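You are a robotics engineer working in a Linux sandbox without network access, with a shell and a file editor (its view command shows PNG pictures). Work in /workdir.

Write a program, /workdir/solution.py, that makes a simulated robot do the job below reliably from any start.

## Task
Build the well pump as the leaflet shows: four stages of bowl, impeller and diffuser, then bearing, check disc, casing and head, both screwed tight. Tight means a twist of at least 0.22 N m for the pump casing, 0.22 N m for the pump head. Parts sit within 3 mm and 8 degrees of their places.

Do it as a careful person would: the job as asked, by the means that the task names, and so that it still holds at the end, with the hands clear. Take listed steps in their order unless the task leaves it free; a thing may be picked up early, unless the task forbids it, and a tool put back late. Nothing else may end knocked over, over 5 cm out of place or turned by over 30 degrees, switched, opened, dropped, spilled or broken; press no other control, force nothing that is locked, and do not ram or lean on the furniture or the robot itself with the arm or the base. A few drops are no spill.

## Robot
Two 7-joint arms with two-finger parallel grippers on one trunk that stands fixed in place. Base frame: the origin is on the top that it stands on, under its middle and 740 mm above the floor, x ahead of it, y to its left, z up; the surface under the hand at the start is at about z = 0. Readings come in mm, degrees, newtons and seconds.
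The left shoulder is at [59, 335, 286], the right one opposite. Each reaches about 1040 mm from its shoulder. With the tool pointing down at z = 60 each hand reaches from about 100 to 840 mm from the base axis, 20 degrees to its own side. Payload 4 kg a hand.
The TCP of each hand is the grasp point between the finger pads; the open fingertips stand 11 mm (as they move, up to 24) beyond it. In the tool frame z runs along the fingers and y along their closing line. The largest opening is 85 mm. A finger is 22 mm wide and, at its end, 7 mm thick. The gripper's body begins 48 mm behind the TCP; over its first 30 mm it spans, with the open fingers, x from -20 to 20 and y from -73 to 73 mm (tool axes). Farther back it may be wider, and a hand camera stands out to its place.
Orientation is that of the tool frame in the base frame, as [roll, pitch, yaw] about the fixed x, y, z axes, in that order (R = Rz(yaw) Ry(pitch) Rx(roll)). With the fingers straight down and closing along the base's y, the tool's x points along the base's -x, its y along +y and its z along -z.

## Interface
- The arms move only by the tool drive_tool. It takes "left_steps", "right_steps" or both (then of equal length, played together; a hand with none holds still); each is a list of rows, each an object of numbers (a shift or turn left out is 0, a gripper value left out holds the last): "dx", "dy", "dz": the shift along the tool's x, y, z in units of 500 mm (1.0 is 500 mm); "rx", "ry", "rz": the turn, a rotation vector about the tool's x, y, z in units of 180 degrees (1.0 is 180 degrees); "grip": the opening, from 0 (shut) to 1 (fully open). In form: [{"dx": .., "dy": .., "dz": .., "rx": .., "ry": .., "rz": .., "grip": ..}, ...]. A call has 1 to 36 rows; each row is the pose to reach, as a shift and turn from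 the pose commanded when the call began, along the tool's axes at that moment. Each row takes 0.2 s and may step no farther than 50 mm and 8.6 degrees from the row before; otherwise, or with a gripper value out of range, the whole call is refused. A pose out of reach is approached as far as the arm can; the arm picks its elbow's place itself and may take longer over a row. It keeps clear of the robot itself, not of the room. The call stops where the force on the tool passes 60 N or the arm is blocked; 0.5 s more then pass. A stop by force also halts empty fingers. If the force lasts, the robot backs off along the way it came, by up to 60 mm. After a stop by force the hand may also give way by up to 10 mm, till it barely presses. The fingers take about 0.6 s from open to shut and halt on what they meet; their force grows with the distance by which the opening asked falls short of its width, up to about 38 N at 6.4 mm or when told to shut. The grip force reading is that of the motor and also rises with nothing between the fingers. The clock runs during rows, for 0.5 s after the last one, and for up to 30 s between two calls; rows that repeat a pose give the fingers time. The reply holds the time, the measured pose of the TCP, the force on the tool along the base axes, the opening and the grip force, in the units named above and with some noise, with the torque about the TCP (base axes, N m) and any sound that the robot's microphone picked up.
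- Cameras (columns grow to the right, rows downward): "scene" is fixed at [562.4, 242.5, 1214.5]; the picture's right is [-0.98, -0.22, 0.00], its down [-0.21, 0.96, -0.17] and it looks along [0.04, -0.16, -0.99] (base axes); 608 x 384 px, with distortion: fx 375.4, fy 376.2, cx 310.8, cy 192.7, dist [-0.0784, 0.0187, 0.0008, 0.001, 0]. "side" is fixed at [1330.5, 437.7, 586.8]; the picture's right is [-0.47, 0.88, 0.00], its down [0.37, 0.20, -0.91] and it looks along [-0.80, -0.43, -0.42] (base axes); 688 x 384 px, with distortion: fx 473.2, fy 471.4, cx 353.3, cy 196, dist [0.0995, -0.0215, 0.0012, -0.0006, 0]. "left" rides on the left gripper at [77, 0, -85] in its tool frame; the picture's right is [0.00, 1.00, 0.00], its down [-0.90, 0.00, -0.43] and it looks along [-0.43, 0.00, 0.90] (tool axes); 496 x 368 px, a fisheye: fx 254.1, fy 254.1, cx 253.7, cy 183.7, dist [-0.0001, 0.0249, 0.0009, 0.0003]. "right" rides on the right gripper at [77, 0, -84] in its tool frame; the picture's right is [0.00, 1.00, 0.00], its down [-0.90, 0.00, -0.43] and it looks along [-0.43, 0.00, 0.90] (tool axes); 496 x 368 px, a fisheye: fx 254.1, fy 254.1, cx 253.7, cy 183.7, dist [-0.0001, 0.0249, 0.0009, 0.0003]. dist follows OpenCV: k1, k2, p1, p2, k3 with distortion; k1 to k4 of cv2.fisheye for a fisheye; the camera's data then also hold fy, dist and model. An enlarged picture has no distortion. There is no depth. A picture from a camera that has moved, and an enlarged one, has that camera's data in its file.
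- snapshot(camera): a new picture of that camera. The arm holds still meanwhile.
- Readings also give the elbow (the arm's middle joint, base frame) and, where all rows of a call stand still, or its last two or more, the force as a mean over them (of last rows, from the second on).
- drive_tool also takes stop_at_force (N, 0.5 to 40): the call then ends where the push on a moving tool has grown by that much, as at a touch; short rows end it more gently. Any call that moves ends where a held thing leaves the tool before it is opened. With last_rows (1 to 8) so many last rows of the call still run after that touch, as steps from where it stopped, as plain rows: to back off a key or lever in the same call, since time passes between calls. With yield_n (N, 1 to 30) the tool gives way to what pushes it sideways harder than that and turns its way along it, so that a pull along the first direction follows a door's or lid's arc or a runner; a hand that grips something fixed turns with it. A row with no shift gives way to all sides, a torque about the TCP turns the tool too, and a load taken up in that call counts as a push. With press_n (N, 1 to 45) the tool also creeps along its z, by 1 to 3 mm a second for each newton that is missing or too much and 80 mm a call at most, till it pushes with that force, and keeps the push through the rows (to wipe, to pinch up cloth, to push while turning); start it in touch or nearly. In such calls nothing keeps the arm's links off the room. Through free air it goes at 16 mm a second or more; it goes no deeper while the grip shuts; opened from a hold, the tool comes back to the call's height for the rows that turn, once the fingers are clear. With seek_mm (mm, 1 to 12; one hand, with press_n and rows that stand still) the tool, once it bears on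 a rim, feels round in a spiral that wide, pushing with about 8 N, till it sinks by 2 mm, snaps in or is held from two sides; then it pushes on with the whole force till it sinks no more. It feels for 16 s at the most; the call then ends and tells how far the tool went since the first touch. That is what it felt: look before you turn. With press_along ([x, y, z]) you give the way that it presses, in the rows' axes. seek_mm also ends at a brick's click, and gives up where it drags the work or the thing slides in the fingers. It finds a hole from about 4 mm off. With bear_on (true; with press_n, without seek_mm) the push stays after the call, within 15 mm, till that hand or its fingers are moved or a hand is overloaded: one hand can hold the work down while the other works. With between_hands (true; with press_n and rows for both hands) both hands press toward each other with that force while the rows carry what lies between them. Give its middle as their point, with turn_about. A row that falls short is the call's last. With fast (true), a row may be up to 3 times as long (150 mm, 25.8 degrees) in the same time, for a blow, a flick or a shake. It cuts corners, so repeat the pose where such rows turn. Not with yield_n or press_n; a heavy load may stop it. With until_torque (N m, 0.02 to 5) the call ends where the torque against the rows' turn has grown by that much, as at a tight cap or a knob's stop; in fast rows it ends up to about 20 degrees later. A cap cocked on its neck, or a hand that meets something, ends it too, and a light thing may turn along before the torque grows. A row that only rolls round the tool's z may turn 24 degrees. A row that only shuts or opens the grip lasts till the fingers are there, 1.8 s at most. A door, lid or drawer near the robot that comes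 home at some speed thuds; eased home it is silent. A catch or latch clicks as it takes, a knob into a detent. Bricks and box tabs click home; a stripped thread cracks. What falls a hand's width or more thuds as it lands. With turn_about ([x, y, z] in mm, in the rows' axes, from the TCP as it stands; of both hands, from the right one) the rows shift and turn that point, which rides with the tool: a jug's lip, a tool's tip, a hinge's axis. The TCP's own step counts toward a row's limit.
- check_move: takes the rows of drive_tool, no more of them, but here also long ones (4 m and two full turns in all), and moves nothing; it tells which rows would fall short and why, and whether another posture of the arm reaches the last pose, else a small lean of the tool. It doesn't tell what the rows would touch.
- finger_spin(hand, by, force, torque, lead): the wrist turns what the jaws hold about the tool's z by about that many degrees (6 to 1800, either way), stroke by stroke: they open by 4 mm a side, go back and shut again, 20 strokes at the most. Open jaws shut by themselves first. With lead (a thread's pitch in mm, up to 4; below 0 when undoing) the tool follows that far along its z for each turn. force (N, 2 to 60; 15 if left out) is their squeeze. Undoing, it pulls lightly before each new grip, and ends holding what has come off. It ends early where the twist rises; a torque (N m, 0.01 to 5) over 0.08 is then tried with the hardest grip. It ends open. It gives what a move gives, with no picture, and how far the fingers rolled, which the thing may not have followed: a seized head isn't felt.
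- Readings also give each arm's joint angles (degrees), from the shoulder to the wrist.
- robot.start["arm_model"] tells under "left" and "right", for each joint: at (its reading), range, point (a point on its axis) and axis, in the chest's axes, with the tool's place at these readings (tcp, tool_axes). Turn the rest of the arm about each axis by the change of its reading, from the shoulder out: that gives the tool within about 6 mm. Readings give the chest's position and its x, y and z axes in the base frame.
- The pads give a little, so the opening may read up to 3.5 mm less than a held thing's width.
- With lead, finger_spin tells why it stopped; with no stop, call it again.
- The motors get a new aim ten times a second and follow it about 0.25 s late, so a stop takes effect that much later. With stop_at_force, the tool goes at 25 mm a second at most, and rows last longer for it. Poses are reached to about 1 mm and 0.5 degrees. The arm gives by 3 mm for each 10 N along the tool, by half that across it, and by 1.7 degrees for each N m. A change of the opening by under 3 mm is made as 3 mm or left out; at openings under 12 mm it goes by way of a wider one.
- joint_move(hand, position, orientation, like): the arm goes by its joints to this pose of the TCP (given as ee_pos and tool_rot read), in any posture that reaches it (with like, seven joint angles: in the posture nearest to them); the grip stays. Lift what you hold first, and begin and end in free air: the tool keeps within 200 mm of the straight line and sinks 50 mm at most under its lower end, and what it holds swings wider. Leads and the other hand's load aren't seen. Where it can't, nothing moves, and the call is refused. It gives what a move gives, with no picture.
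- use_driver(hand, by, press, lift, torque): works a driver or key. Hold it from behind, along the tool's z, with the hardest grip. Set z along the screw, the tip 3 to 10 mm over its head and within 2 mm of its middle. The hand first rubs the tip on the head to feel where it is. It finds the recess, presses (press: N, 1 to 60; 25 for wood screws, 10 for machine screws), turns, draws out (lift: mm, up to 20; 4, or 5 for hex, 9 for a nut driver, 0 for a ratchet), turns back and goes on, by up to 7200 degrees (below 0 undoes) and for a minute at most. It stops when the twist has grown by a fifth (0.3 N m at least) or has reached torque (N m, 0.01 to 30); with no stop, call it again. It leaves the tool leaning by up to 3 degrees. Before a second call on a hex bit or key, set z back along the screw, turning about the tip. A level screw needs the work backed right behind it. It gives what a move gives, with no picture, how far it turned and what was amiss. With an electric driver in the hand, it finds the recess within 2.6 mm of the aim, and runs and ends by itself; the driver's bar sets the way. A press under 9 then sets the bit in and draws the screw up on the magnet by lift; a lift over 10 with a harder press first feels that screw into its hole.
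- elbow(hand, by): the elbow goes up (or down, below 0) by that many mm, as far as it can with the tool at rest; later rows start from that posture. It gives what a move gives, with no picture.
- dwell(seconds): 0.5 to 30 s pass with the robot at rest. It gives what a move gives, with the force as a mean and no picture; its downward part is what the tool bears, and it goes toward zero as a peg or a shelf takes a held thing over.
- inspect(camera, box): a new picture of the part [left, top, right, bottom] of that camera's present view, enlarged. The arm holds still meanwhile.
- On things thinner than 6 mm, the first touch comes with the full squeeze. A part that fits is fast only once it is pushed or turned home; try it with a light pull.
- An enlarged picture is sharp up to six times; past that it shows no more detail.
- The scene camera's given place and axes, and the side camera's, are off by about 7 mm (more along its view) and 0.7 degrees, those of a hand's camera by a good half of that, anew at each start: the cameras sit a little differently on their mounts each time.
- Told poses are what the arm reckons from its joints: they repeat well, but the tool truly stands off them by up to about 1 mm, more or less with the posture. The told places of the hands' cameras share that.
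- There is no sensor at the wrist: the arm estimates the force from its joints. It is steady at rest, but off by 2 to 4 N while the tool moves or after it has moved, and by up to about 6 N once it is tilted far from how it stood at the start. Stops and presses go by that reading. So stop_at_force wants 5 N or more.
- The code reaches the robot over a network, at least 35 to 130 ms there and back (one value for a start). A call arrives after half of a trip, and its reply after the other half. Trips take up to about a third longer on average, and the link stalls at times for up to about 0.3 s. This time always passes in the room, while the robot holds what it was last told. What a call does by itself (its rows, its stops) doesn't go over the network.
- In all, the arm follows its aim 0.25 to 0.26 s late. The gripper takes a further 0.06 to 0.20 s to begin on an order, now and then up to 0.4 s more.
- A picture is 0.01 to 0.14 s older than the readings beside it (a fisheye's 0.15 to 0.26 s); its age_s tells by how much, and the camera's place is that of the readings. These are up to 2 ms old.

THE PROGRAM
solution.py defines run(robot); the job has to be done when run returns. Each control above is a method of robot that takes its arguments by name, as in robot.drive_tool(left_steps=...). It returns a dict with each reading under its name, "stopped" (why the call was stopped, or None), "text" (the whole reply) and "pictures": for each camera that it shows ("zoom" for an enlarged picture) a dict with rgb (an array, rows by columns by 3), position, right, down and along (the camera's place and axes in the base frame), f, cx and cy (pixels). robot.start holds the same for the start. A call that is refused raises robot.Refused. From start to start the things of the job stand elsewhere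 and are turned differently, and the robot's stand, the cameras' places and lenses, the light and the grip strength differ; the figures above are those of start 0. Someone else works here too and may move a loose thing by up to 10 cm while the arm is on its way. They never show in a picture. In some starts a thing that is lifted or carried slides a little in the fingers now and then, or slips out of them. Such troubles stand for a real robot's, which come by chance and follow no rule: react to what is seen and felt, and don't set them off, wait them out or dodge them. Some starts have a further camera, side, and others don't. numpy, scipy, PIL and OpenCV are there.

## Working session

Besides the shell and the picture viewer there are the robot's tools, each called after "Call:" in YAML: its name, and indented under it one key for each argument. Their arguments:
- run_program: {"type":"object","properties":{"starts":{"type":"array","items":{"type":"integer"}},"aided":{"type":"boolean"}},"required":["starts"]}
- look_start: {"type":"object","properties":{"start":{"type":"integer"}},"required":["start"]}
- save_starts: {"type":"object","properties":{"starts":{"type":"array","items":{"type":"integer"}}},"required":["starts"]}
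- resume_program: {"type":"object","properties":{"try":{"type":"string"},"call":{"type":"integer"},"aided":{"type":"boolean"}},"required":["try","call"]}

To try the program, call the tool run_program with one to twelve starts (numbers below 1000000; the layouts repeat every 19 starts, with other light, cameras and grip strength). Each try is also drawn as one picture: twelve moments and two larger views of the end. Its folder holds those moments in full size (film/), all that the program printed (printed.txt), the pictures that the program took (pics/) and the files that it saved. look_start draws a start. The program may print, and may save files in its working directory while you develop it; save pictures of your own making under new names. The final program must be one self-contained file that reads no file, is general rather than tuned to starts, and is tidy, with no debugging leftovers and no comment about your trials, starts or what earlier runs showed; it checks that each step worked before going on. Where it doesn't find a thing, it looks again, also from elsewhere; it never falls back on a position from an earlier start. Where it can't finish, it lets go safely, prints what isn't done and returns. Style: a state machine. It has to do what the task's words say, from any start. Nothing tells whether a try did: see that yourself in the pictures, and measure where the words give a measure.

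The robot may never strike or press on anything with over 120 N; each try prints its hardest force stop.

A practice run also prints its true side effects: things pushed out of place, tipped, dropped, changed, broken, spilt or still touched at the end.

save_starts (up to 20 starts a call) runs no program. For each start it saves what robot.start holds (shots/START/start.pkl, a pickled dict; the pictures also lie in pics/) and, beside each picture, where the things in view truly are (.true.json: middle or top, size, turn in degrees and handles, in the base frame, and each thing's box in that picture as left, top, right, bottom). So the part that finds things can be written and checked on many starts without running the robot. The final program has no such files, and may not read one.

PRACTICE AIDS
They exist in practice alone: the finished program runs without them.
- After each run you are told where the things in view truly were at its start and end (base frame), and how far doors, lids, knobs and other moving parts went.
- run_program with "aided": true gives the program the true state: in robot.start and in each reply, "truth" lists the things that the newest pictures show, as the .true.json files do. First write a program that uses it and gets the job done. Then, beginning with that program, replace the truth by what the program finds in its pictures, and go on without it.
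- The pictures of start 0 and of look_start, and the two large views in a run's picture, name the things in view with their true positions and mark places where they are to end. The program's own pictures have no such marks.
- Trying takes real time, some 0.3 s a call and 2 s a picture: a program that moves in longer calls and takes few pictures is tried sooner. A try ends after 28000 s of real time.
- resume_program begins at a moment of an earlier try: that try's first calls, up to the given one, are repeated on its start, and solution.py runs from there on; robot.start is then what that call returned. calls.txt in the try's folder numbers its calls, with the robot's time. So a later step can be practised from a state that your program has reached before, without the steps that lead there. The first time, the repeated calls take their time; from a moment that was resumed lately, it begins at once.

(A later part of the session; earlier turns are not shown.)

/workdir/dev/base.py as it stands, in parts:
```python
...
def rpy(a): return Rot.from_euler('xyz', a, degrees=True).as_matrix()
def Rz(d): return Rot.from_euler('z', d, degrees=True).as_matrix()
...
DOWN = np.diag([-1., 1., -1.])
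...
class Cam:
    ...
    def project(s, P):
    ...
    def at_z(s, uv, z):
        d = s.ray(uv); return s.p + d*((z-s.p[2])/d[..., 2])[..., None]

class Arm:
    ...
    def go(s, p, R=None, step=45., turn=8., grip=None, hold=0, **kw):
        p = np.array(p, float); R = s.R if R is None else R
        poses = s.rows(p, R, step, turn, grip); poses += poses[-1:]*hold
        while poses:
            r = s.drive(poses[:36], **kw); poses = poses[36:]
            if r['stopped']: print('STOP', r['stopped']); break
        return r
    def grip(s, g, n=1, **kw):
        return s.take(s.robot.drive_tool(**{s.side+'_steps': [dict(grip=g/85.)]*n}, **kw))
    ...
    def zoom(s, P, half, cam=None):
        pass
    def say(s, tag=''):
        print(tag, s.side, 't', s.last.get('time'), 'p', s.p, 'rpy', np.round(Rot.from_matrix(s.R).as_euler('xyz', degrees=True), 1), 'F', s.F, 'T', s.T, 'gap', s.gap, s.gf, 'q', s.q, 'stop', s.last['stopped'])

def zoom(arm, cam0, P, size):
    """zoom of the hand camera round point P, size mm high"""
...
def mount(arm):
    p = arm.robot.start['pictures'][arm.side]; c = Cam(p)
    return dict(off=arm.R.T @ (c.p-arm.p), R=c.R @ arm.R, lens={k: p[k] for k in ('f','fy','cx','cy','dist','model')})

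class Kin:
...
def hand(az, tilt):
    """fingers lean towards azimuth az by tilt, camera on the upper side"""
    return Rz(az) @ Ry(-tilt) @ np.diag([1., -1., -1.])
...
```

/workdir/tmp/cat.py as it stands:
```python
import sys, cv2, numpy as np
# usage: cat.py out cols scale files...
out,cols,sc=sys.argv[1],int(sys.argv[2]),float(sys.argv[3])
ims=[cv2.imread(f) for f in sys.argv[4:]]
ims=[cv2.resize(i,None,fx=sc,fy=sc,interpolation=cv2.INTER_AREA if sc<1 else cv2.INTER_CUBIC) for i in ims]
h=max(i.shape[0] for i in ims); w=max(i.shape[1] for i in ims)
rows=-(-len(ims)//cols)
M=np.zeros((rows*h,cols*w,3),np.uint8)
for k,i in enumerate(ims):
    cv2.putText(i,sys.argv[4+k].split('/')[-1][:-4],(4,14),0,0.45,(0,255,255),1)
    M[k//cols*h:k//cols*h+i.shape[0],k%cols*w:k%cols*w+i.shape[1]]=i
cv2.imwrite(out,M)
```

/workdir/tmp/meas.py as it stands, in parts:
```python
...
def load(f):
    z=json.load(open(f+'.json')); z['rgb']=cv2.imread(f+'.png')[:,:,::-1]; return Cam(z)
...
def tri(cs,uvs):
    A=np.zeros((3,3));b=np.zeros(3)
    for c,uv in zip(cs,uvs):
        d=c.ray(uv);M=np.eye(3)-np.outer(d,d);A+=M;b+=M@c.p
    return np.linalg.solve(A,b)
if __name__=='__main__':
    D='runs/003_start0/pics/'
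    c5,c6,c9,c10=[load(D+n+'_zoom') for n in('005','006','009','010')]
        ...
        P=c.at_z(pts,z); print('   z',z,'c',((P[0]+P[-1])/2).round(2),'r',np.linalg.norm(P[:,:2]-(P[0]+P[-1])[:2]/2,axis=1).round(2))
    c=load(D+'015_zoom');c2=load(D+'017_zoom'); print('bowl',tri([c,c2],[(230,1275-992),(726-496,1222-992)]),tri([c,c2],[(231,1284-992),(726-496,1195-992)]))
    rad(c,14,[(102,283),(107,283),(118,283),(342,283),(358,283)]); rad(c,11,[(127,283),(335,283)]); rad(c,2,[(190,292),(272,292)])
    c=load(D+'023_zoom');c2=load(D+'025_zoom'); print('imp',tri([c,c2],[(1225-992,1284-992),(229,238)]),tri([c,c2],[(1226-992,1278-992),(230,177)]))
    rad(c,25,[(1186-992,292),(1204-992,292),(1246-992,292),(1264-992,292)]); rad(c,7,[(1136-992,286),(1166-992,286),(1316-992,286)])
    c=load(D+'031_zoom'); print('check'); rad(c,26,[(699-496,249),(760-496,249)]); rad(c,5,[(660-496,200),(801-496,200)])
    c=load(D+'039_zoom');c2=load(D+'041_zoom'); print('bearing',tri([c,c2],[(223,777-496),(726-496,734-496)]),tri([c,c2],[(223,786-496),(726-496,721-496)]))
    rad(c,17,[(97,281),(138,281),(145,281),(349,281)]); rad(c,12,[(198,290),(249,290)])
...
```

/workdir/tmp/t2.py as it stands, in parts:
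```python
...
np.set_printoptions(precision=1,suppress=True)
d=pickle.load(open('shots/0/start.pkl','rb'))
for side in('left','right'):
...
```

Call:
run_program:
  starts: [0]

```text
start 0: the program ran to its end; ended at 56 s after 47 calls; force stops 0; side effects: none; picture: runs/004_start0/film.png
truly, at the start (base frame, mm): pump bowl middle [521.0, 182.0, 7.0], turned -170.0 degrees; pump impeller middle [334.0, 186.0, 12.0], turned -36.0 degrees; pump diffuser middle [714.0, -23.0, 7.0], turned -82.0 degrees; pump bowl middle [632.0, 184.0, 7.0], turned -127.0 degrees; pump impeller middle [113.0, -33.0, 12.0], turned 24.0 degrees; pump diffuser middle [453.0, -207.0, 7.0], turned -106.0 degrees; pump bowl middle [351.0, -31.0, 7.0], turned -29.0 degrees; pump impeller middle [438.0, -97.0, 12.0], turned -120.0 degrees; pump diffuser middle [358.0, -155.0, 7.0], turned -94.0 degrees; pump bowl middle [828.0, -63.0, 7.0], turned -130.0 degrees; pump impeller middle [559.0, 95.0, 12.0], turned 5.0 degrees; pump diffuser middle [712.0, -133.0, 7.0], turned 78.0 degrees; top bearing middle [208.0, -49.0, 9.0], turned -133.0 degrees; check disc middle [401.0, 112.0, 13.0], turned 121.0 degrees; pump casing middle [544.0, -113.0, 28.0], turned -10.0 degrees; pump head middle [117.0, -197.0, 20.0], turned -75.0 degrees
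truly, at the end (base frame, mm): pump bowl middle [521.0, 182.0, 7.0], turned -170.0 degrees; pump impeller middle [334.0, 186.0, 12.0], turned -36.0 degrees; pump diffuser middle [714.0, -23.0, 7.0], turned -82.0 degrees; pump bowl middle [632.0, 184.0, 7.0], turned -127.0 degrees; pump impeller middle [113.0, -33.0, 12.0], turned 24.0 degrees; pump diffuser middle [453.0, -207.0, 7.0], turned -106.0 degrees; pump bowl middle [351.0, -31.0, 7.0], turned -29.0 degrees; pump impeller middle [438.0, -97.0, 12.0], turned -120.0 degrees; pump diffuser middle [358.0, -155.0, 7.0], turned -94.0 degrees; pump bowl middle [828.0, -63.0, 7.0], turned -130.0 degrees; pump impeller middle [559.0, 95.0, 12.0], turned 5.0 degrees; pump diffuser middle [712.0, -133.0, 7.0], turned 78.0 degrees; top bearing middle [208.0, -49.0, 9.0], turned -133.0 degrees; check disc middle [401.0, 112.0, 13.0], turned 121.0 degrees; pump casing middle [544.0, -113.0, 28.0], turned -10.0 degrees; pump head middle [117.0, -197.0, 20.0], turned -75.0 degrees
] T [-0.  -0.2  0.1] gap 85.2 0.1 q [-20.7  52.2 -77.1  90.3  31.   56.5  44.3] stop None
 left t 24.2 p [489.6  34.4 240.6] rpy [179.8  -0.2 -98.1] F [ 0.7 -0.7  0.6] T [ 0.3  0.3 -0. ] gap 85.2 0.0 q [  4.6  44.9 -61.1  74.   38.3  82.4  35.4] stop None
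 left t 27.6 p [455.3   9.2 239.8] rpy [179.9   0.1  -7.7] F [2.  2.3 1.2] T [-0.1  0.4 -0.2] gap 85.2 0.0 q [ 16.5  35.8 -39.9  77.4  22.8  74.8 -49.1] stop None
 left t 30.3 p [470.8 -21.8 239.8] rpy [-180.    -0.1   61.7] F [ 2.2  1.1 -0.1] T [-0.   0.4 -0.1] gap 85.2 0.0 q [  28.9   36.3  -21.8   70.4   13.3   75.6 -111.8] stop None
 left t 32.8 p [490.5   7.9 226.8] rpy [-179.9  -45.    22. ] F [0.8 2.1 0.5] T [-0.2  0.1 -0.3] gap 85.2 0.1 q [  53.4   32.3  -10.7   97.2   59.7   63.2 -119. ] stop None
{'stopped': None, 'text': 'left hand would fall short: row 2, 3 (row 2: joint 4 at its end (1 is at the shoulder); short by 118.0 mm and 0.0 degrees; no clear posture reaches the last pose from here)', 'left hand would fall short': 'row 2, 3 (row 2: joint 4 at its end (1 is at the shoulder); short by 118.0 mm and 0.0 degrees; no clear posture reaches the last pose from here)', 'pictures': {}}
{'stopped': None, 'text': 'every row is in reach', 'every row is in reach': '', 'pictures': {}}
 left t 36.9 p [700.2 101.3 147.7] rpy [-179.5  -29.7   22.1] F [ 0.   0.7 -1.5] T [ 0.  -0.1 -0.3] gap 85.2 0.0 q [ 23.4  47.4 -12.6  73.3  44.9  50.1 -79.6] stop None
 left t 38.2 p [700.1 101.3 147.8] rpy [-179.5  -29.7   22.1] F [ 0.   0.7 -1.5] T [ 0.  -0.1 -0.3] gap 50.4 0.0 q [ 23.4  47.4 -12.6  73.4  44.9  50.1 -79.6] stop None
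 left t 39.6 p [700.1 101.3 147.7] rpy [-179.5  -29.7   22.1] F [-0.1  0.6 -1.5] T [ 0.1 -0.1 -0.3] gap 16.4 0.1 q [ 23.4  47.4 -12.6  73.4  44.9  50.1 -79.6] stop None
 left t 40.7 p [700.1 101.3 147.7] rpy [-179.5  -29.7   22.1] F [ 0.   0.6 -1.5] T [ 0.1 -0.1 -0.3] gap 0.0 27.7 q [ 23.4  47.4 -12.6  73.4  44.9  50.  -79.7] stop None
2.25 times; it has an f, cx and cy of its own
STOP stopped in row 4 (right hand): the arm was blocked; the commanded pose is now the measured one
 right t 52.9 p [429.  -62.6 229.7] rpy [177.5 -48.2  55.9] F [1.2 1.7 0.5] T [-0.3  0.3 -0.1] gap 85.2 0.2 q [137.9 -25.4 104.2 138.9 -13.6 -10.3  47. ] stop stopped in row 4 (right hand): the arm was blocked; the commanded pose is now the measured one
 right t 55.6 p [436.8 -55.1 167. ] rpy [178.8 -52.3  52.7] F [2.4 0.6 1.5] T [-0.2  0.4 -0. ] gap 85.2 0.0 q [175.2 -28.1 154.2 144.8  28.7 -38.    8.3] stop None
```

```bash
cd /workdir; d=$(ls -d runs/* | tail -1); cat $d/printed.txt | cut -c1-700 | head -24; ls $d/pics | grep png | tr '\n' ' '; python3 tmp/cat.py tmp/a.png 4 0.7 $(ls $d/pics/*.png | grep -v 000_ | head -14);  python3 tmp/cat.py tmp/b.png 4 0.7 $(ls $d/pics/*.png | grep -v 000_ | tail -13)
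```

```text
time: 16.4
left_ee_pos: [462.6, -3.4, 229.4]
left_tool_rot: [-179.8, -29.8, 21.7]
left_ft_force: [1.8, 2.1, -0.8]
left_torque: [-0.11, 0.19, -0.29]
left_finger_gap: 85.2
left_finger_force: 0.0
left_joint angles: [57.6, 28.1, 2.1, 92.2, 33.8, 57.8, -95.5]
left_elbow: [171.1, 165.0, 657.0]
right_ee_pos: [299.9, -349.9, 399.4]
right_tool_rot: [-180.0, 0.0, -179.9]
right_ft_force: [2.2, 1.6, 0.5]
right_torque: [-0.18, 0.37, -0.23]
right_finger_gap: 85.2
right_finger_force: 0.0
right_joint angles: [31.7, -12.6, 27.4, 99.2, 5.8, 92.0, 175.4]
right_elbow: [-13.1, -382.1, 697.0]
chest position: [-0.0, 0.2, 285.8]
chest axes: [[1.0, 0.0, 0.0], [0.0, 1.0, 0.0], [0.0, 0.0, 1.0]]
 left t 17.4 p [463.4  -4.3 228.7] rpy [-179.9  -30.3   22.2] F [ 0.  -0.3 -0.2] T [ 0.2  0.  -0.2] gap 85.2 0.1 q [ 58.1  28.4   2.4  92.1  34.2  57.9 -96.4] stop None
 left t 19.9 p [466.7  20.6 228.5] rpy [179.7 -30.  -38. ] F [-1.9 -0.7  0. ] T [ 0.1 -0.3  0.1] gap 85.2 0.1 q [  7.7  19.2 -36.8 112.3  30.   24.5 -26.3] stop None
 left t 22.5 p [487.9  28.1 228.8] rpy [-179.7  -29.9  -98. ] F [-1.5  1.4  0.2] T [-0.  -0.2  0.1] gap 85.2 0.1 q [-20.7  52.2 -77.1  90.3  31.   56.5  44.3] stop None
 left t 24.2 p [489.6  34.4 240.6] rpy [179.8  -0.2 -98.1] F [ 0.7 -0.7  0.6] T [ 0.3  0.3 -0. ] gap 85.2 0.0 q [  4.6  44.9 -61.1  74.   38.3  82.4  35.4] stop None
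 left t 27.6 p [455.3   9.2 239.8] rpy [179.9   0.1  -7.7] F [2.  2.3 1.2] T [-0.1  0.4 -0.2] gap 85.2 0.0 q [ 16.5  35.8 -39.9  77.4  22.8  74.8 -49.1] stop None
000_left.png 000_right.png 000_scene.png 000_side.png 005_zoom.png 006_zoom.png 008_zoom.png 009_zoom.png 012_zoom.png 013_zoom.png 015_zoom.png 016_zoom.png 019_zoom.png 020_zoom.png 022_zoom.png 023_zoom.png 026_zoom.png 027_zoom.png 033_left.png 034_zoom.png 037_left.png 038_zoom.png 040_left.png 041_zoom.png 043_left.png 044_zoom.png 045_zoom.png 050_zoom.png 051_zoom.png 053_zoom.png 054_zoom.png 
```

View /workdir/tmp/a.png

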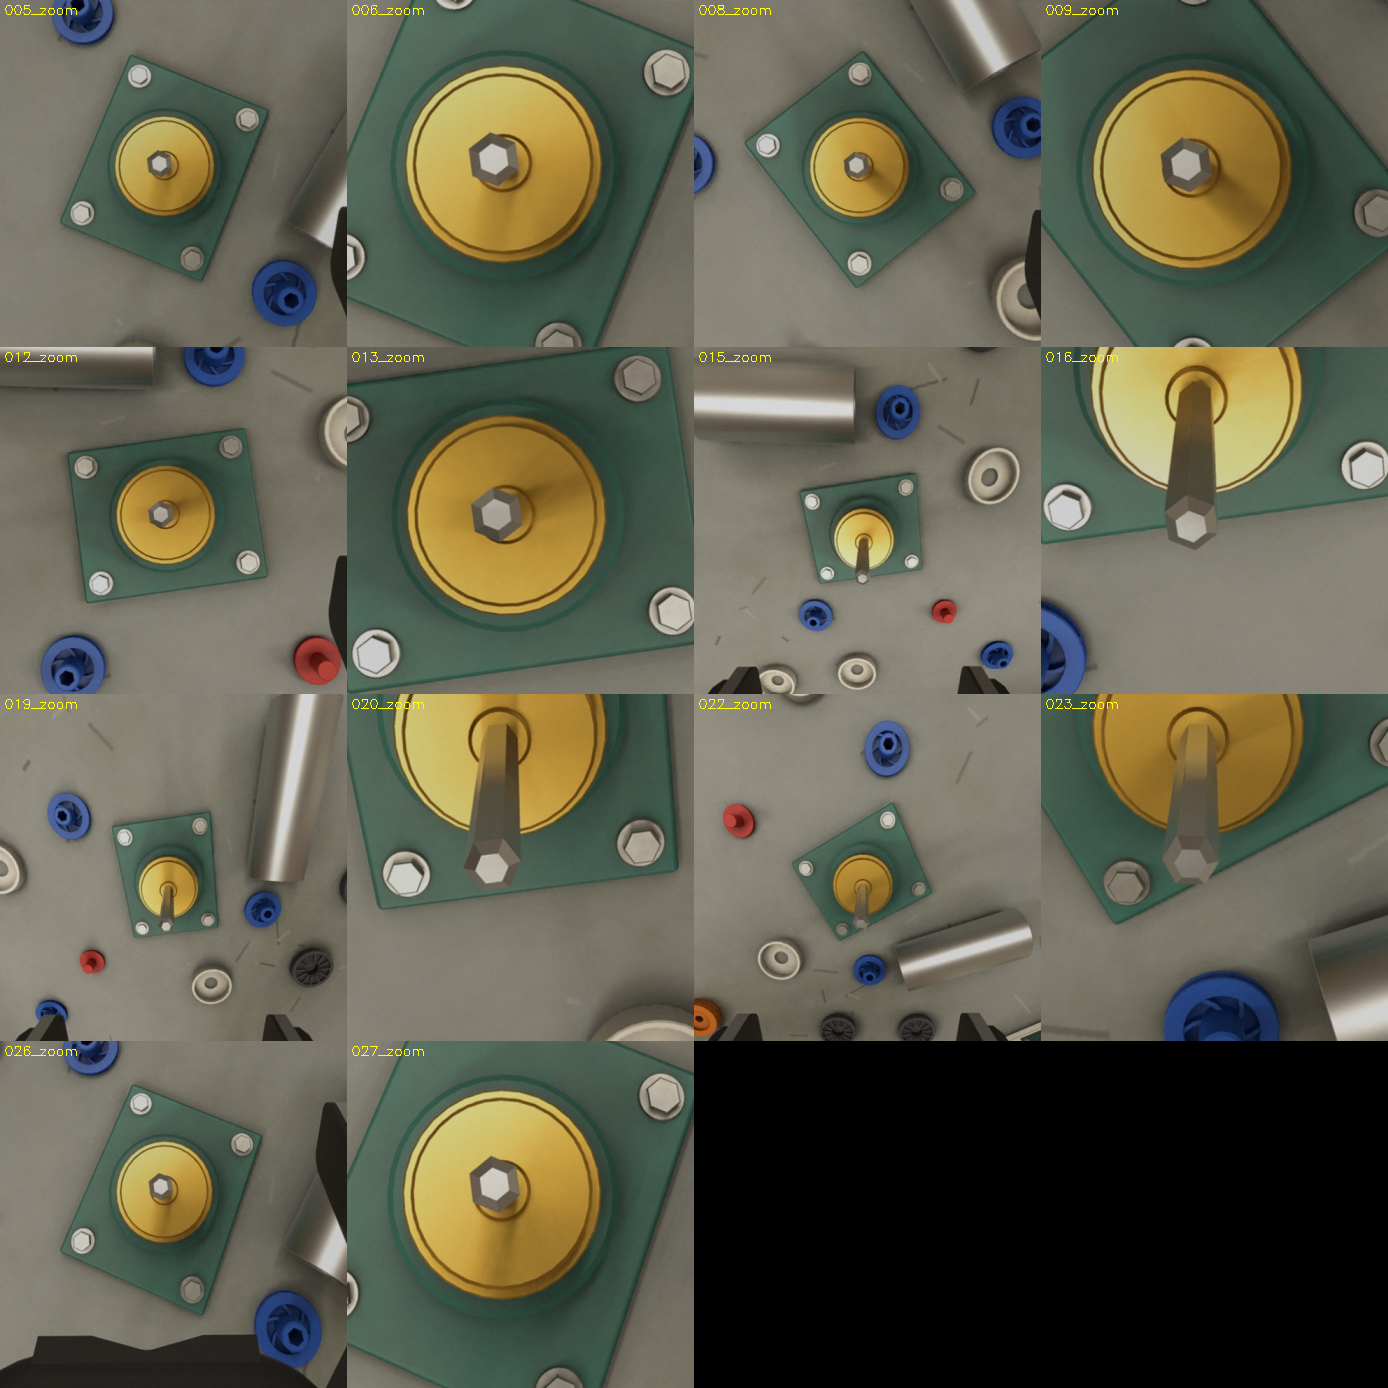

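View /workdir/tmp/b.png

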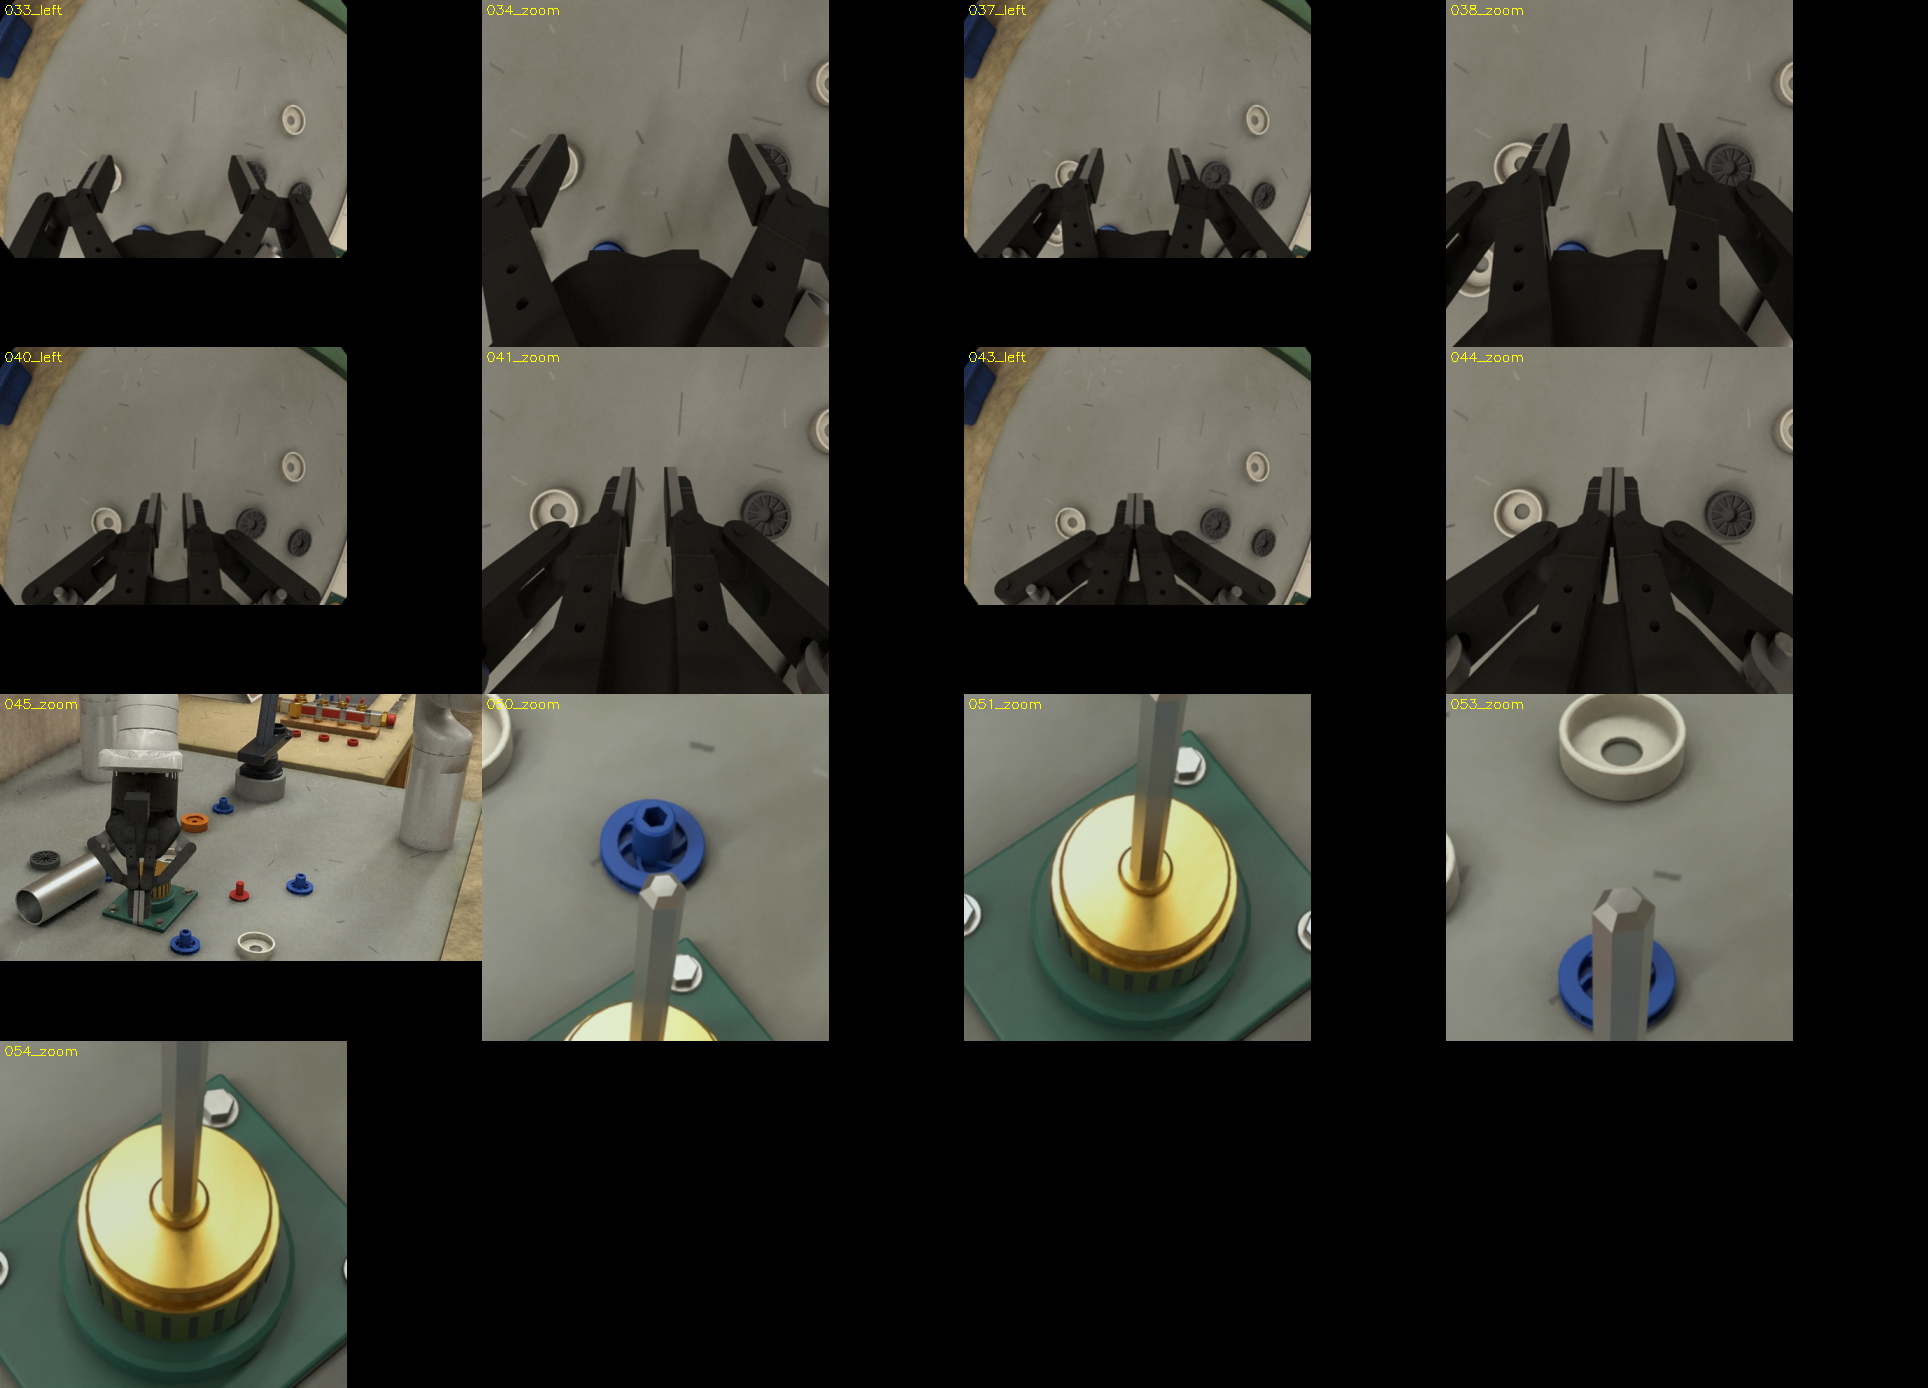

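```bash
cd /workdir; cat > tmp/ba.py <<'E'
import sys; sys.path.insert(0,'tmp'); sys.path.insert(0,'dev')
from meas import *
from scipy.optimize import least_squares
from scipy.ndimage import gaussian_filter1d
np.set_printoptions(precision=2,suppress=True)
d=pickle.load(open('shots/0/start.pkl','rb')); c0=Cam(d['pictures']['left']); R0=rpy(d['left_tool_rot'])
def corr(c,m):
    import copy
    e=copy.copy(c); e.R=Rot.from_rotvec(np.radians(m[3:6])).as_matrix()@c.R; e.p=c.p+c.R.T@m[:3]; return e
def edges(c,P,N,w,chan,sign=0):
    s=np.linspace(-w,w,61)
    Q=P[:,None]+N[:,None]*s[None,:,None]
    uv=c.project(Q).astype(np.float32)
    ok=(uv.min((1,2))>2)&(uv[...,0].max(1)<c.rgb.shape[1]-2)&(uv[...,1].max(1)<c.rgb.shape[0]-2)
    pr=cv2.remap(chan,uv[...,0],uv[...,1],cv2.INTER_LINEAR)
    g=gaussian_filter1d(pr,1.5,axis=1,order=1 if sign!=2 else 2)*(1 if sign==2 else sign)
    k=g[:,3:-3].argmax(1)+3; i=np.arange(len(k))
    a,b,cc=g[i,k-1],g[i,k],g[i,k+1]; o=np.clip(0.5*(a-cc)/(a-2*b+cc-1e-9),-.5,.5)
    ok&=b>0.4*np.median(b[ok]) if ok.any() else ok
    return c.project(P+N*(s[k]+o*(s[1]-s[0]))[:,None])[ok]
V=[load('runs/004_start0/pics/%03d_zoom'%k) for k in (5,6,8,9,12,13,15,16,19,20,22,23,26,27)]+[load('runs/003_start0/pics/%03d_zoom'%k) for k in (5,6,9,10)]
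vid=[k//2 for k in range(len(V))]
x=np.array([0,0,0,0,0,0, 485,4,0, 60,50,8, 24.3,68, 4,173, 28,58.])
# initial mount: left cam error in camera axes
x[:3]=c0.R@np.array([0,3.5,6])
def hexd(p,yaw): 
    a=np.radians(yaw+np.arange(6)*60); return (p[:,:2]@np.array([np.cos(a),np.sin(a)])).max(1)
def obs(x,w,dv):
    O=[]
    for c,v in zip(V,vid):
        e=corr(c,x[:6]); e.p=e.p+dv[v]; C=np.array([x[6],x[7],0]); Y=Rz(x[8]); f=c.rgb.astype(np.float32); S=f.sum(2)+30
        green=(f[...,1]-f[...,0])/S; yel=(f[...,0]-f[...,2])/S
        t=np.linspace(-.85,.85,30)[:,None]; o={}
        P=np.vstack([np.c_[x[9]+0*t,t*x[10]],np.c_[-x[9]+0*t,t*x[10]],np.c_[t*x[9],x[10]+0*t],np.c_[t*x[9],-x[10]+0*t]]); N=np.repeat([[1,0],[-1,0],[0,1],[0,-1]],30,0)
        P=np.c_[P,np.full(120,x[11])]@Y.T+C; N=np.c_[N,np.zeros(120)]@Y.T
        k=((P-e.p)*N).sum(1)>0
        o['plate']=edges(e,P[k],N[k],w,green,-1)
        a=np.linspace(0,2*np.pi,72,endpoint=False); N=np.c_[np.cos(a),np.sin(a),0*a]
        o['ring']=edges(e,C+N*x[12]+[0,0,x[13]],N,min(w,1.5),np.log(S),2)
        P=C+N*x[16]+[0,0,x[17]]; k=((P-e.p)*N).sum(1)>10
        o['brass']=edges(e,P[k],N[k],w,green,1)
        a=np.radians(x[8]+np.repeat(np.arange(6)*60,7)); N=np.c_[np.cos(a),np.sin(a),0*a]; T=np.c_[-np.sin(a),np.cos(a),0*a]
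        P=C+N*x[14]+T*np.tile(np.linspace(-1.6,1.6,7),6)[:,None]+[0,0,x[15]]; k=((P-e.p)*N).sum(1)>0
        o['hex']=edges(e,P[k],N[k],min(w,1.5),yel,1) if c.f>1000 and np.linalg.norm(c.p[:2]-C[:2])<20 else np.zeros((0,2))
        O.append(o)
    return O
def res(z,O):
    x=z[:18]; dv=z[18:].reshape(-1,3); out=[z[18:]/0.5*0.3*4]
    for c,v,o in zip(V,vid,O):
        e=corr(c,x[:6]); e.p=e.p+dv[v]; C=np.array([x[6],x[7],0]); Y=Rz(x[8])
        if len(o['plate']): p=(e.at_z(o['plate'],x[11])-C)@Y; out.append(np.maximum(abs(p[:,0])-x[9],abs(p[:,1])-x[10]))
        if len(o['ring']): p=e.at_z(o['ring'],x[13])-C; out.append(np.hypot(p[:,0],p[:,1])-x[12])
        if len(o['brass']): p=e.at_z(o['brass'],x[17])-C; out.append(np.hypot(p[:,0],p[:,1])-x[16])
        if len(o['hex']): p=e.at_z(o['hex'],x[15])-C; out.append(hexd(p,x[8])-x[14])
    return np.concatenate(out)
z=np.r_[x,np.zeros(27)]
for w in (6,4,2,1.5,1,1):
    O=obs(z[:18],w,z[18:].reshape(-1,3)); r=least_squares(res,z,args=(O,),loss='soft_l1',f_scale=.2); z=r.x
    print(z[:18],np.median(abs(r.fun)))
print(z[18:].reshape(-1,3).T)
np.save('tmp/mL.npy',z[:6])
D='runs/003_start0/pics/'
c=corr(load(D+'015_zoom'),z[:6]);c2=corr(load(D+'017_zoom'),z[:6]); print('bowl',tri([c,c2],[(230,1275-992),(726-496,1222-992)]),tri([c,c2],[(231,1284-992),(726-496,1195-992)]))
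c=corr(load(D+'023_zoom'),z[:6]);c2=corr(load(D+'025_zoom'),z[:6]); print('imp',tri([c,c2],[(1225-992,1284-992),(229,238)]),tri([c,c2],[(1226-992,1278-992),(230,177)]))
c=corr(load(D+'039_zoom'),z[:6]);c2=corr(load(D+'041_zoom'),z[:6]); print('bearing',tri([c,c2],[(223,777-496),(726-496,734-496)]),tri([c,c2],[(223,786-496),(726-496,721-496)]))
E
time python3 tmp/ba.py
```

```text
[  0.43   8.29  88.62  -0.62  -1.24   1.34 485.6    4.97   1.58   1.88   1.57 238.62   0.78 240.66   0.16 243.05   0.85 240.41] 0.02540923750292967Traceback (most recent call last):
  File "/workdir/tmp/ba.py", line 58, in <module>
    O=obs(z[:18],w,z[18:].reshape(-1,3)); r=least_squares(res,z,args=(O,),loss='soft_l1',f_scale=.2); z=r.x
  File "/workdir/tmp/ba.py", line 41, in obs
    o['brass']=edges(e,P[k],N[k],w,green,1)
               ~~~~~^^^^^^^^^^^^^^^^^^^^^^^
  File "/workdir/tmp/ba.py", line 15, in edges
    pr=cv2.remap(chan,uv[...,0],uv[...,1],cv2.INTER_LINEAR)
cv2.error: OpenCV(4.12.0) /io/opencv/modules/imgproc/src/imgwarp.cpp:1703: error: (-215:Assertion failed) !_map1.empty() in function 'remap'


real	0m4.932s
user	0m9.079s
sys	0m0.100s
```

```bash
cd /workdir; python3 - <<'E'
s=open('tmp/ba.py').read()
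s=s.replace("out=[z[18:]/0.5*0.3*4]","out=[z[18:]/0.5*0.3, (x-X0)*np.array([.05]*3+[.3]*3+[0,0,0,1,1,.3,.1,.1,1,.1,.1,.1])]")
s=s.replace("out.append(np.maximum(abs(p[:,0])-x[9],abs(p[:,1])-x[10]))","out.append((np.maximum(abs(p[:,0])-x[9],abs(p[:,1])-x[10]))*300/(e.p[2]-x[11]))")
s=s.replace("out.append(np.hypot(p[:,0],p[:,1])-x[12])","out.append((np.hypot(p[:,0],p[:,1])-x[12])*300/(e.p[2]-x[13]))")
s=s.replace("out.append(np.hypot(p[:,0],p[:,1])-x[16])","out.append((np.hypot(p[:,0],p[:,1])-x[16])*300/(e.p[2]-x[17]))")
s=s.replace("out.append(hexd(p,x[8])-x[14])","out.append((hexd(p,x[8])-x[14])*300/(e.p[2]-x[15]))")
s=s.replace("z=np.r_[x,np.zeros(27)]","z=np.r_[x,np.zeros(27)]; X0=x.copy()")
s=s.replace("    s=np.linspace(-w,w,61)","    if not len(P): return np.zeros((0,2))\n    s=np.linspace(-w,w,61)")
s=s.replace("loss='soft_l1',f_scale=.2","loss='cauchy',f_scale=w/4")
open('tmp/ba.py','w').write(s)
E
time python3 tmp/ba.py
```

```text
[  0.29   1.99  -6.4   -0.01  -1.15   0.67 485.24   5.53   0.9   59.7   49.79   7.47  25.39  63.03   4.98 139.15  27.66  57.24] 0.39078979351349336
[  1.93   1.67  -6.3    0.06  -0.82   0.22 485.19   6.03   0.44  59.77  49.75   7.03  24.57  63.23   5.39 129.39  27.9   55.68] 0.1631249442807231
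[  2.92   1.86  -6.21   0.03  -0.6   -0.05 485.24   6.3    0.15  59.81  49.78   6.61  24.37  63.12   5.61 125.62  28.03  55.04] 0.13686511240271668
[  3.08   1.87  -6.16   0.03  -0.57  -0.07 485.24   6.32   0.12  59.87  49.82   6.24  24.39  62.91   4.55 155.49  28.05  54.74] 0.13698520455569596
[  3.21   1.87  -6.12   0.02  -0.55  -0.03 485.25   6.3    0.16  59.96  49.9    5.63  24.42  62.49   4.26 164.9   28.05  54.49] 0.1344250289197808
[  3.11   1.83  -6.13   0.02  -0.57  -0.05 485.26   6.3    0.14  59.96  49.91   5.62  24.4   62.6    4.39 159.96  28.06  54.42] 0.13479864755617463
[[ 0.15  0.39 -0.1   0.04 -0.05 -0.05 -0.14  0.03 -0.09]
 [ 0.1  -0.04 -0.03  0.49  0.12 -0.2  -0.24  0.18 -0.17]
 [ 0.06  0.55 -0.1  -1.01 -0.67 -0.39  0.16  0.28  0.25]]
bowl [520.33 182.92  12.3 ] [522.04 182.86   0.92]
imp [334.69 187.31  24.84] [333.51 187.21   6.65]
bearing [206.84 -48.14  18.36] [208.44 -48.28  12.19]
real	0m8.854s
user	0m15.834s
sys	0m0.076s
```

```bash
cd /workdir; cat >> dev/base.py <<'E'
def tip(g): return 11+np.sqrt(57**2-(g/2-5.5)**2)-43.3
def tcp_for(P, az, t, g, low, fwd=3.):
    """TCP place for a part with its bottom middle at P, pad corner `low` above it"""
    c, s = np.cos(np.radians(t)), np.sin(np.radians(t))
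    f = -11*c+tip(g)*s+fwd; u = 11*s+tip(g)*c+low
    return np.array(P,float)+Rz(az)@[-f,0,u]
def settle(A,p,R,n=2):
    for i in range(n):
        A.go(p,R,hold=0)
        if np.linalg.norm(A.p-p)<0.3: break
def tr(r,name=None):
    return [(t['name'],t['centre'],t['yaw'],t['tilt']) for t in r.get('truth',[]) if (name is None or name in t['name']) and t['centre'][2]>35]
E
cat > dev/e3.py <<'E'
def run(robot):
    L=Arm(robot,'left'); Rr=Arm(robot,'right'); mL=mount(L); mR=mount(Rr); KL=Kin(robot.start,'left'); KR=Kin(robot.start,'right')
    Rr.go([400,-450,400],DOWN)
    S=np.array([485.25,6.3,0.])
    R=hand(22,30)
    L.go([500,150,300],DOWN); L.go(L.p,Rz(90)@DOWN); L.say(); L.go(L.p,hand(0,0)); L.say(); L.go(L.p,hand(22,30)); L.say()
    def cycle(P,az,azp,g,low,seat,H):
        R=hand(az,30); p=tcp_for(P,az,30,g,low)
        L.go([p[0],p[1],230],R,grip=min(85,g+20)); L.go(p+[0,0,40],R); settle(L,p+[0,0,40],R); zoom(L,mL,np.array(P)+[0,0,H],60)
        L.go(p,R,step=15); settle(L,p,R); L.say('down'); L.grip(0); L.say('shut')
        off=L.R.T@(np.array(P)-L.p)
        zoom(L,mL,np.array(P)+[0,0,H],60)
        L.go([p[0],p[1],235],R); 
        R=hand(azp,30); p=S+[0,0,182]-R@off
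        L.go([p[0],p[1],235],R); L.go(p,R); settle(L,p,R,3); L.say('over')
        zoom(L,mL,S+[0,0,182+H],30); robot.inspect(camera='side',box=[320,150,435,265])
        L.go(p-[0,0,20],R,step=2,stop_at_force=8); L.say('in')
        if L.last['stopped']: return
        L.go(p+[0,0,seat+6-182],R,step=5,stop_at_force=8); L.say('near')
        zoom(L,mL,S+[0,0,seat+H],60)
        L.go(p+[0,0,seat-6-182],R,step=1,stop_at_force=6); L.say('seat'); print('bottom at',L.p+L.R@off); print(L.last['text'][:200])
        r=robot.inspect(camera='side',box=[320,150,435,265]); print(tr(r))
        L.grip(g+12); L.say('open'); L.go(L.p+[0,0,235-L.p[2]],R); L.say('up')
        zoom(L,mL,S+[0,0,seat+H],60); r=robot.inspect(camera='side',box=[320,150,435,265]); print(tr(r))
    cycle((521,182,0),20,22,50,1.5,63,14)
    cycle((559,95,0),27,22,16,12,65,25)
    cycle((714,-23,0),-10,22,50,3.5,74,14)
    cycle((632,184,0),20,22,50,1.5,87,14)
E
cat dev/base.py dev/e3.py > solution.py
```

```text
(no output)
```

Call:
run_program:
  starts: [0]
  aided: true

```text
start 0: the program ran to its end; ended at 106 s after 96 calls; force stops 0; side effects: none; picture: runs/005_start0/film.png
truly, at the start (base frame, mm): pump bowl middle [521.0, 182.0, 7.0], turned -170.0 degrees; pump impeller middle [334.0, 186.0, 12.0], turned -36.0 degrees; pump diffuser middle [714.0, -23.0, 7.0], turned -82.0 degrees; pump bowl middle [632.0, 184.0, 7.0], turned -127.0 degrees; pump impeller middle [113.0, -33.0, 12.0], turned 24.0 degrees; pump diffuser middle [453.0, -207.0, 7.0], turned -106.0 degrees; pump bowl middle [351.0, -31.0, 7.0], turned -29.0 degrees; pump impeller middle [438.0, -97.0, 12.0], turned -120.0 degrees; pump diffuser middle [358.0, -155.0, 7.0], turned -94.0 degrees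; pump bowl middle [828.0, -63.0, 7.0], turned -130.0 degrees; pump impeller middle [559.0, 95.0, 12.0], turned 5.0 degrees; pump diffuser middle [712.0, -133.0, 7.0], turned 78.0 degrees; top bearing middle [208.0, -49.0, 9.0], turned -133.0 degrees; check disc middle [401.0, 112.0, 13.0], turned 121.0 degrees; pump casing middle [544.0, -113.0, 28.0], turned -10.0 degrees; pump head middle [117.0, -197.0, 20.0], turned -75.0 degrees
truly, at the end (base frame, mm): pump bowl middle [485.0, 5.0, 70.0], turned -168.0 degrees; pump impeller middle [334.0, 186.0, 12.0], turned -36.0 degrees; pump diffuser middle [485.0, 5.0, 81.0], turned -11.0 degrees; pump bowl middle [485.0, 5.0, 95.0], turned -125.0 degrees; pump impeller middle [113.0, -33.0, 12.0], turned 24.0 degrees; pump diffuser middle [453.0, -207.0, 7.0], turned -106.0 degrees; pump bowl middle [351.0, -31.0, 7.0], turned -29.0 degrees; pump impeller middle [438.0, -97.0, 12.0], turned -120.0 degrees; pump diffuser middle [358.0, -155.0, 7.0], turned -94.0 degrees; pump bowl middle [828.0, -63.0, 7.0], turned -130.0 degrees; pump impeller middle [485.0, 5.0, 80.0], turned 0.0 degrees; pump diffuser middle [712.0, -133.0, 7.0], turned 78.0 degrees; top bearing middle [208.0, -49.0, 9.0], turned -133.0 degrees; check disc middle [401.0, 112.0, 13.0], turned 121.0 degrees; pump casing middle [544.0, -113.0, 28.0], turned -10.0 degrees; pump head middle [117.0, -197.0, 20.0], turned -75.0 degrees
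[ 63.8  31.   14.9  94.   27.7  50.5 -90.4] stop stopped in row 7 (left hand): the force on the tool changed by as much as was asked; the commanded pose now lies on the row's line, as far along as the tool got
down left t 86.3 p [627.9 183.1  26. ] rpy [180.  -29.9  19.9] F [-0.7  0.7 -0.4] T [-0.1 -0.1 -0.2] gap 70.9 0.1 q [ 40.2  49.6  23.2 103.1  25.8   9.9 -72.5] stop None
shut left t 88.0 p [628.4 182.3  26.2] rpy [180.  -29.9  20.4] F [-1.6  0.5  3. ] T [ 0.1 -0.1 -0.2] gap 49.1 37.2 q [ 40.3  49.7  23.2 102.8  25.5  10.3 -72.8] stop None
over left t 94.6 p [482.1   4.  207.9] rpy [179.9 -30.   21.8] F [-1.   0.6 15. ] T [ 0.  -0.2 -0.1] gap 49.1 37.5 q [ 63.   30.3  13.8  93.7  28.3  51.1 -90.2] stop None
in left t 97.3 p [482.1   3.8 188.4] rpy [179.9 -30.   21.8] F [ 0.   1.2 17.3] T [-0.   0.1 -0.2] gap 49.1 37.5 q [ 63.3  31.9  14.3  95.2  28.8  48.3 -91.9] stop None
near left t 100.7 p [481.4   4.3 118.6] rpy [179.7 -30.   22.4] F [ 0.9  0.1 17.4] T [ 0.  -0.1 -0.2] gap 49.1 37.5 q [ 64.7  38.6  16.5  99.4  30.6  38.7 -98.1] stop None
STOP stopped in row 9 (left hand): the force on the tool changed by as much as was asked; the commanded pose now lies on the row's line, as far along as the tool got
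seat left t 103.1 p [481.4   4.3 114.4] rpy [179.9 -30.   22.3] F [1.  0.5 2.9] T [-0.   0.4 -0.1] gap 49.1 37.1 q [ 64.8  39.1  16.7  99.5  30.6  38.2 -98.3] stop stopped in row 9 (left hand): the force on the tool changed by as much as was asked; the commanded pose now lies on the row's line, as far along as the tool got
bottom at [485.    6.1  88.2]
time: 103.1
left_ee_pos: [481.4, 4.3, 114.4]
left_tool_rot: [179.9, -30.0, 22.3]
left_ft_force: [1.0, 0.5, 2.9]
left_torque: [-0.03, 0.36, -0.09]
left_finger_gap: 49.1
left_finger_force: 37.1
left_joi
[('pump bowl', [485.0, 5.0, 70.0], -168.0, 0), ('pump diffuser', [485.0, 5.0, 81.0], -11.0, 0), ('pump bowl', [485.0, 5.0, 95.0], -125.0, 0), ('pump impeller', [485.0, 5.0, 80.0], 0.0, 0)]
open left t 104.2 p [481.4   4.3 114.3] rpy [179.9 -30.   22.3] F [1.3 0.4 2.2] T [-0.   0.4 -0.1] gap 62.0 0.2 q [ 64.8  39.1  16.7  99.5  30.6  38.2 -98.3] stop None
up left t 106.1 p [482.    4.6 233.8] rpy [179.9 -30.   22.4] F [ 0.8 -0.1 -0.1] T [-0.   0.1 -0.2] gap 62.0 0.0 q [ 63.3  28.5  14.2  91.3  27.   54.9 -88.1] stop None
[('pump bowl', [485.0, 5.0, 70.0], -168.0, 0), ('pump diffuser', [485.0, 5.0, 81.0], -11.0, 0), ('pump bowl', [485.0, 5.0, 95.0], -125.0, 0), ('pump impeller', [485.0, 5.0, 80.0], 0.0, 0)]
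```

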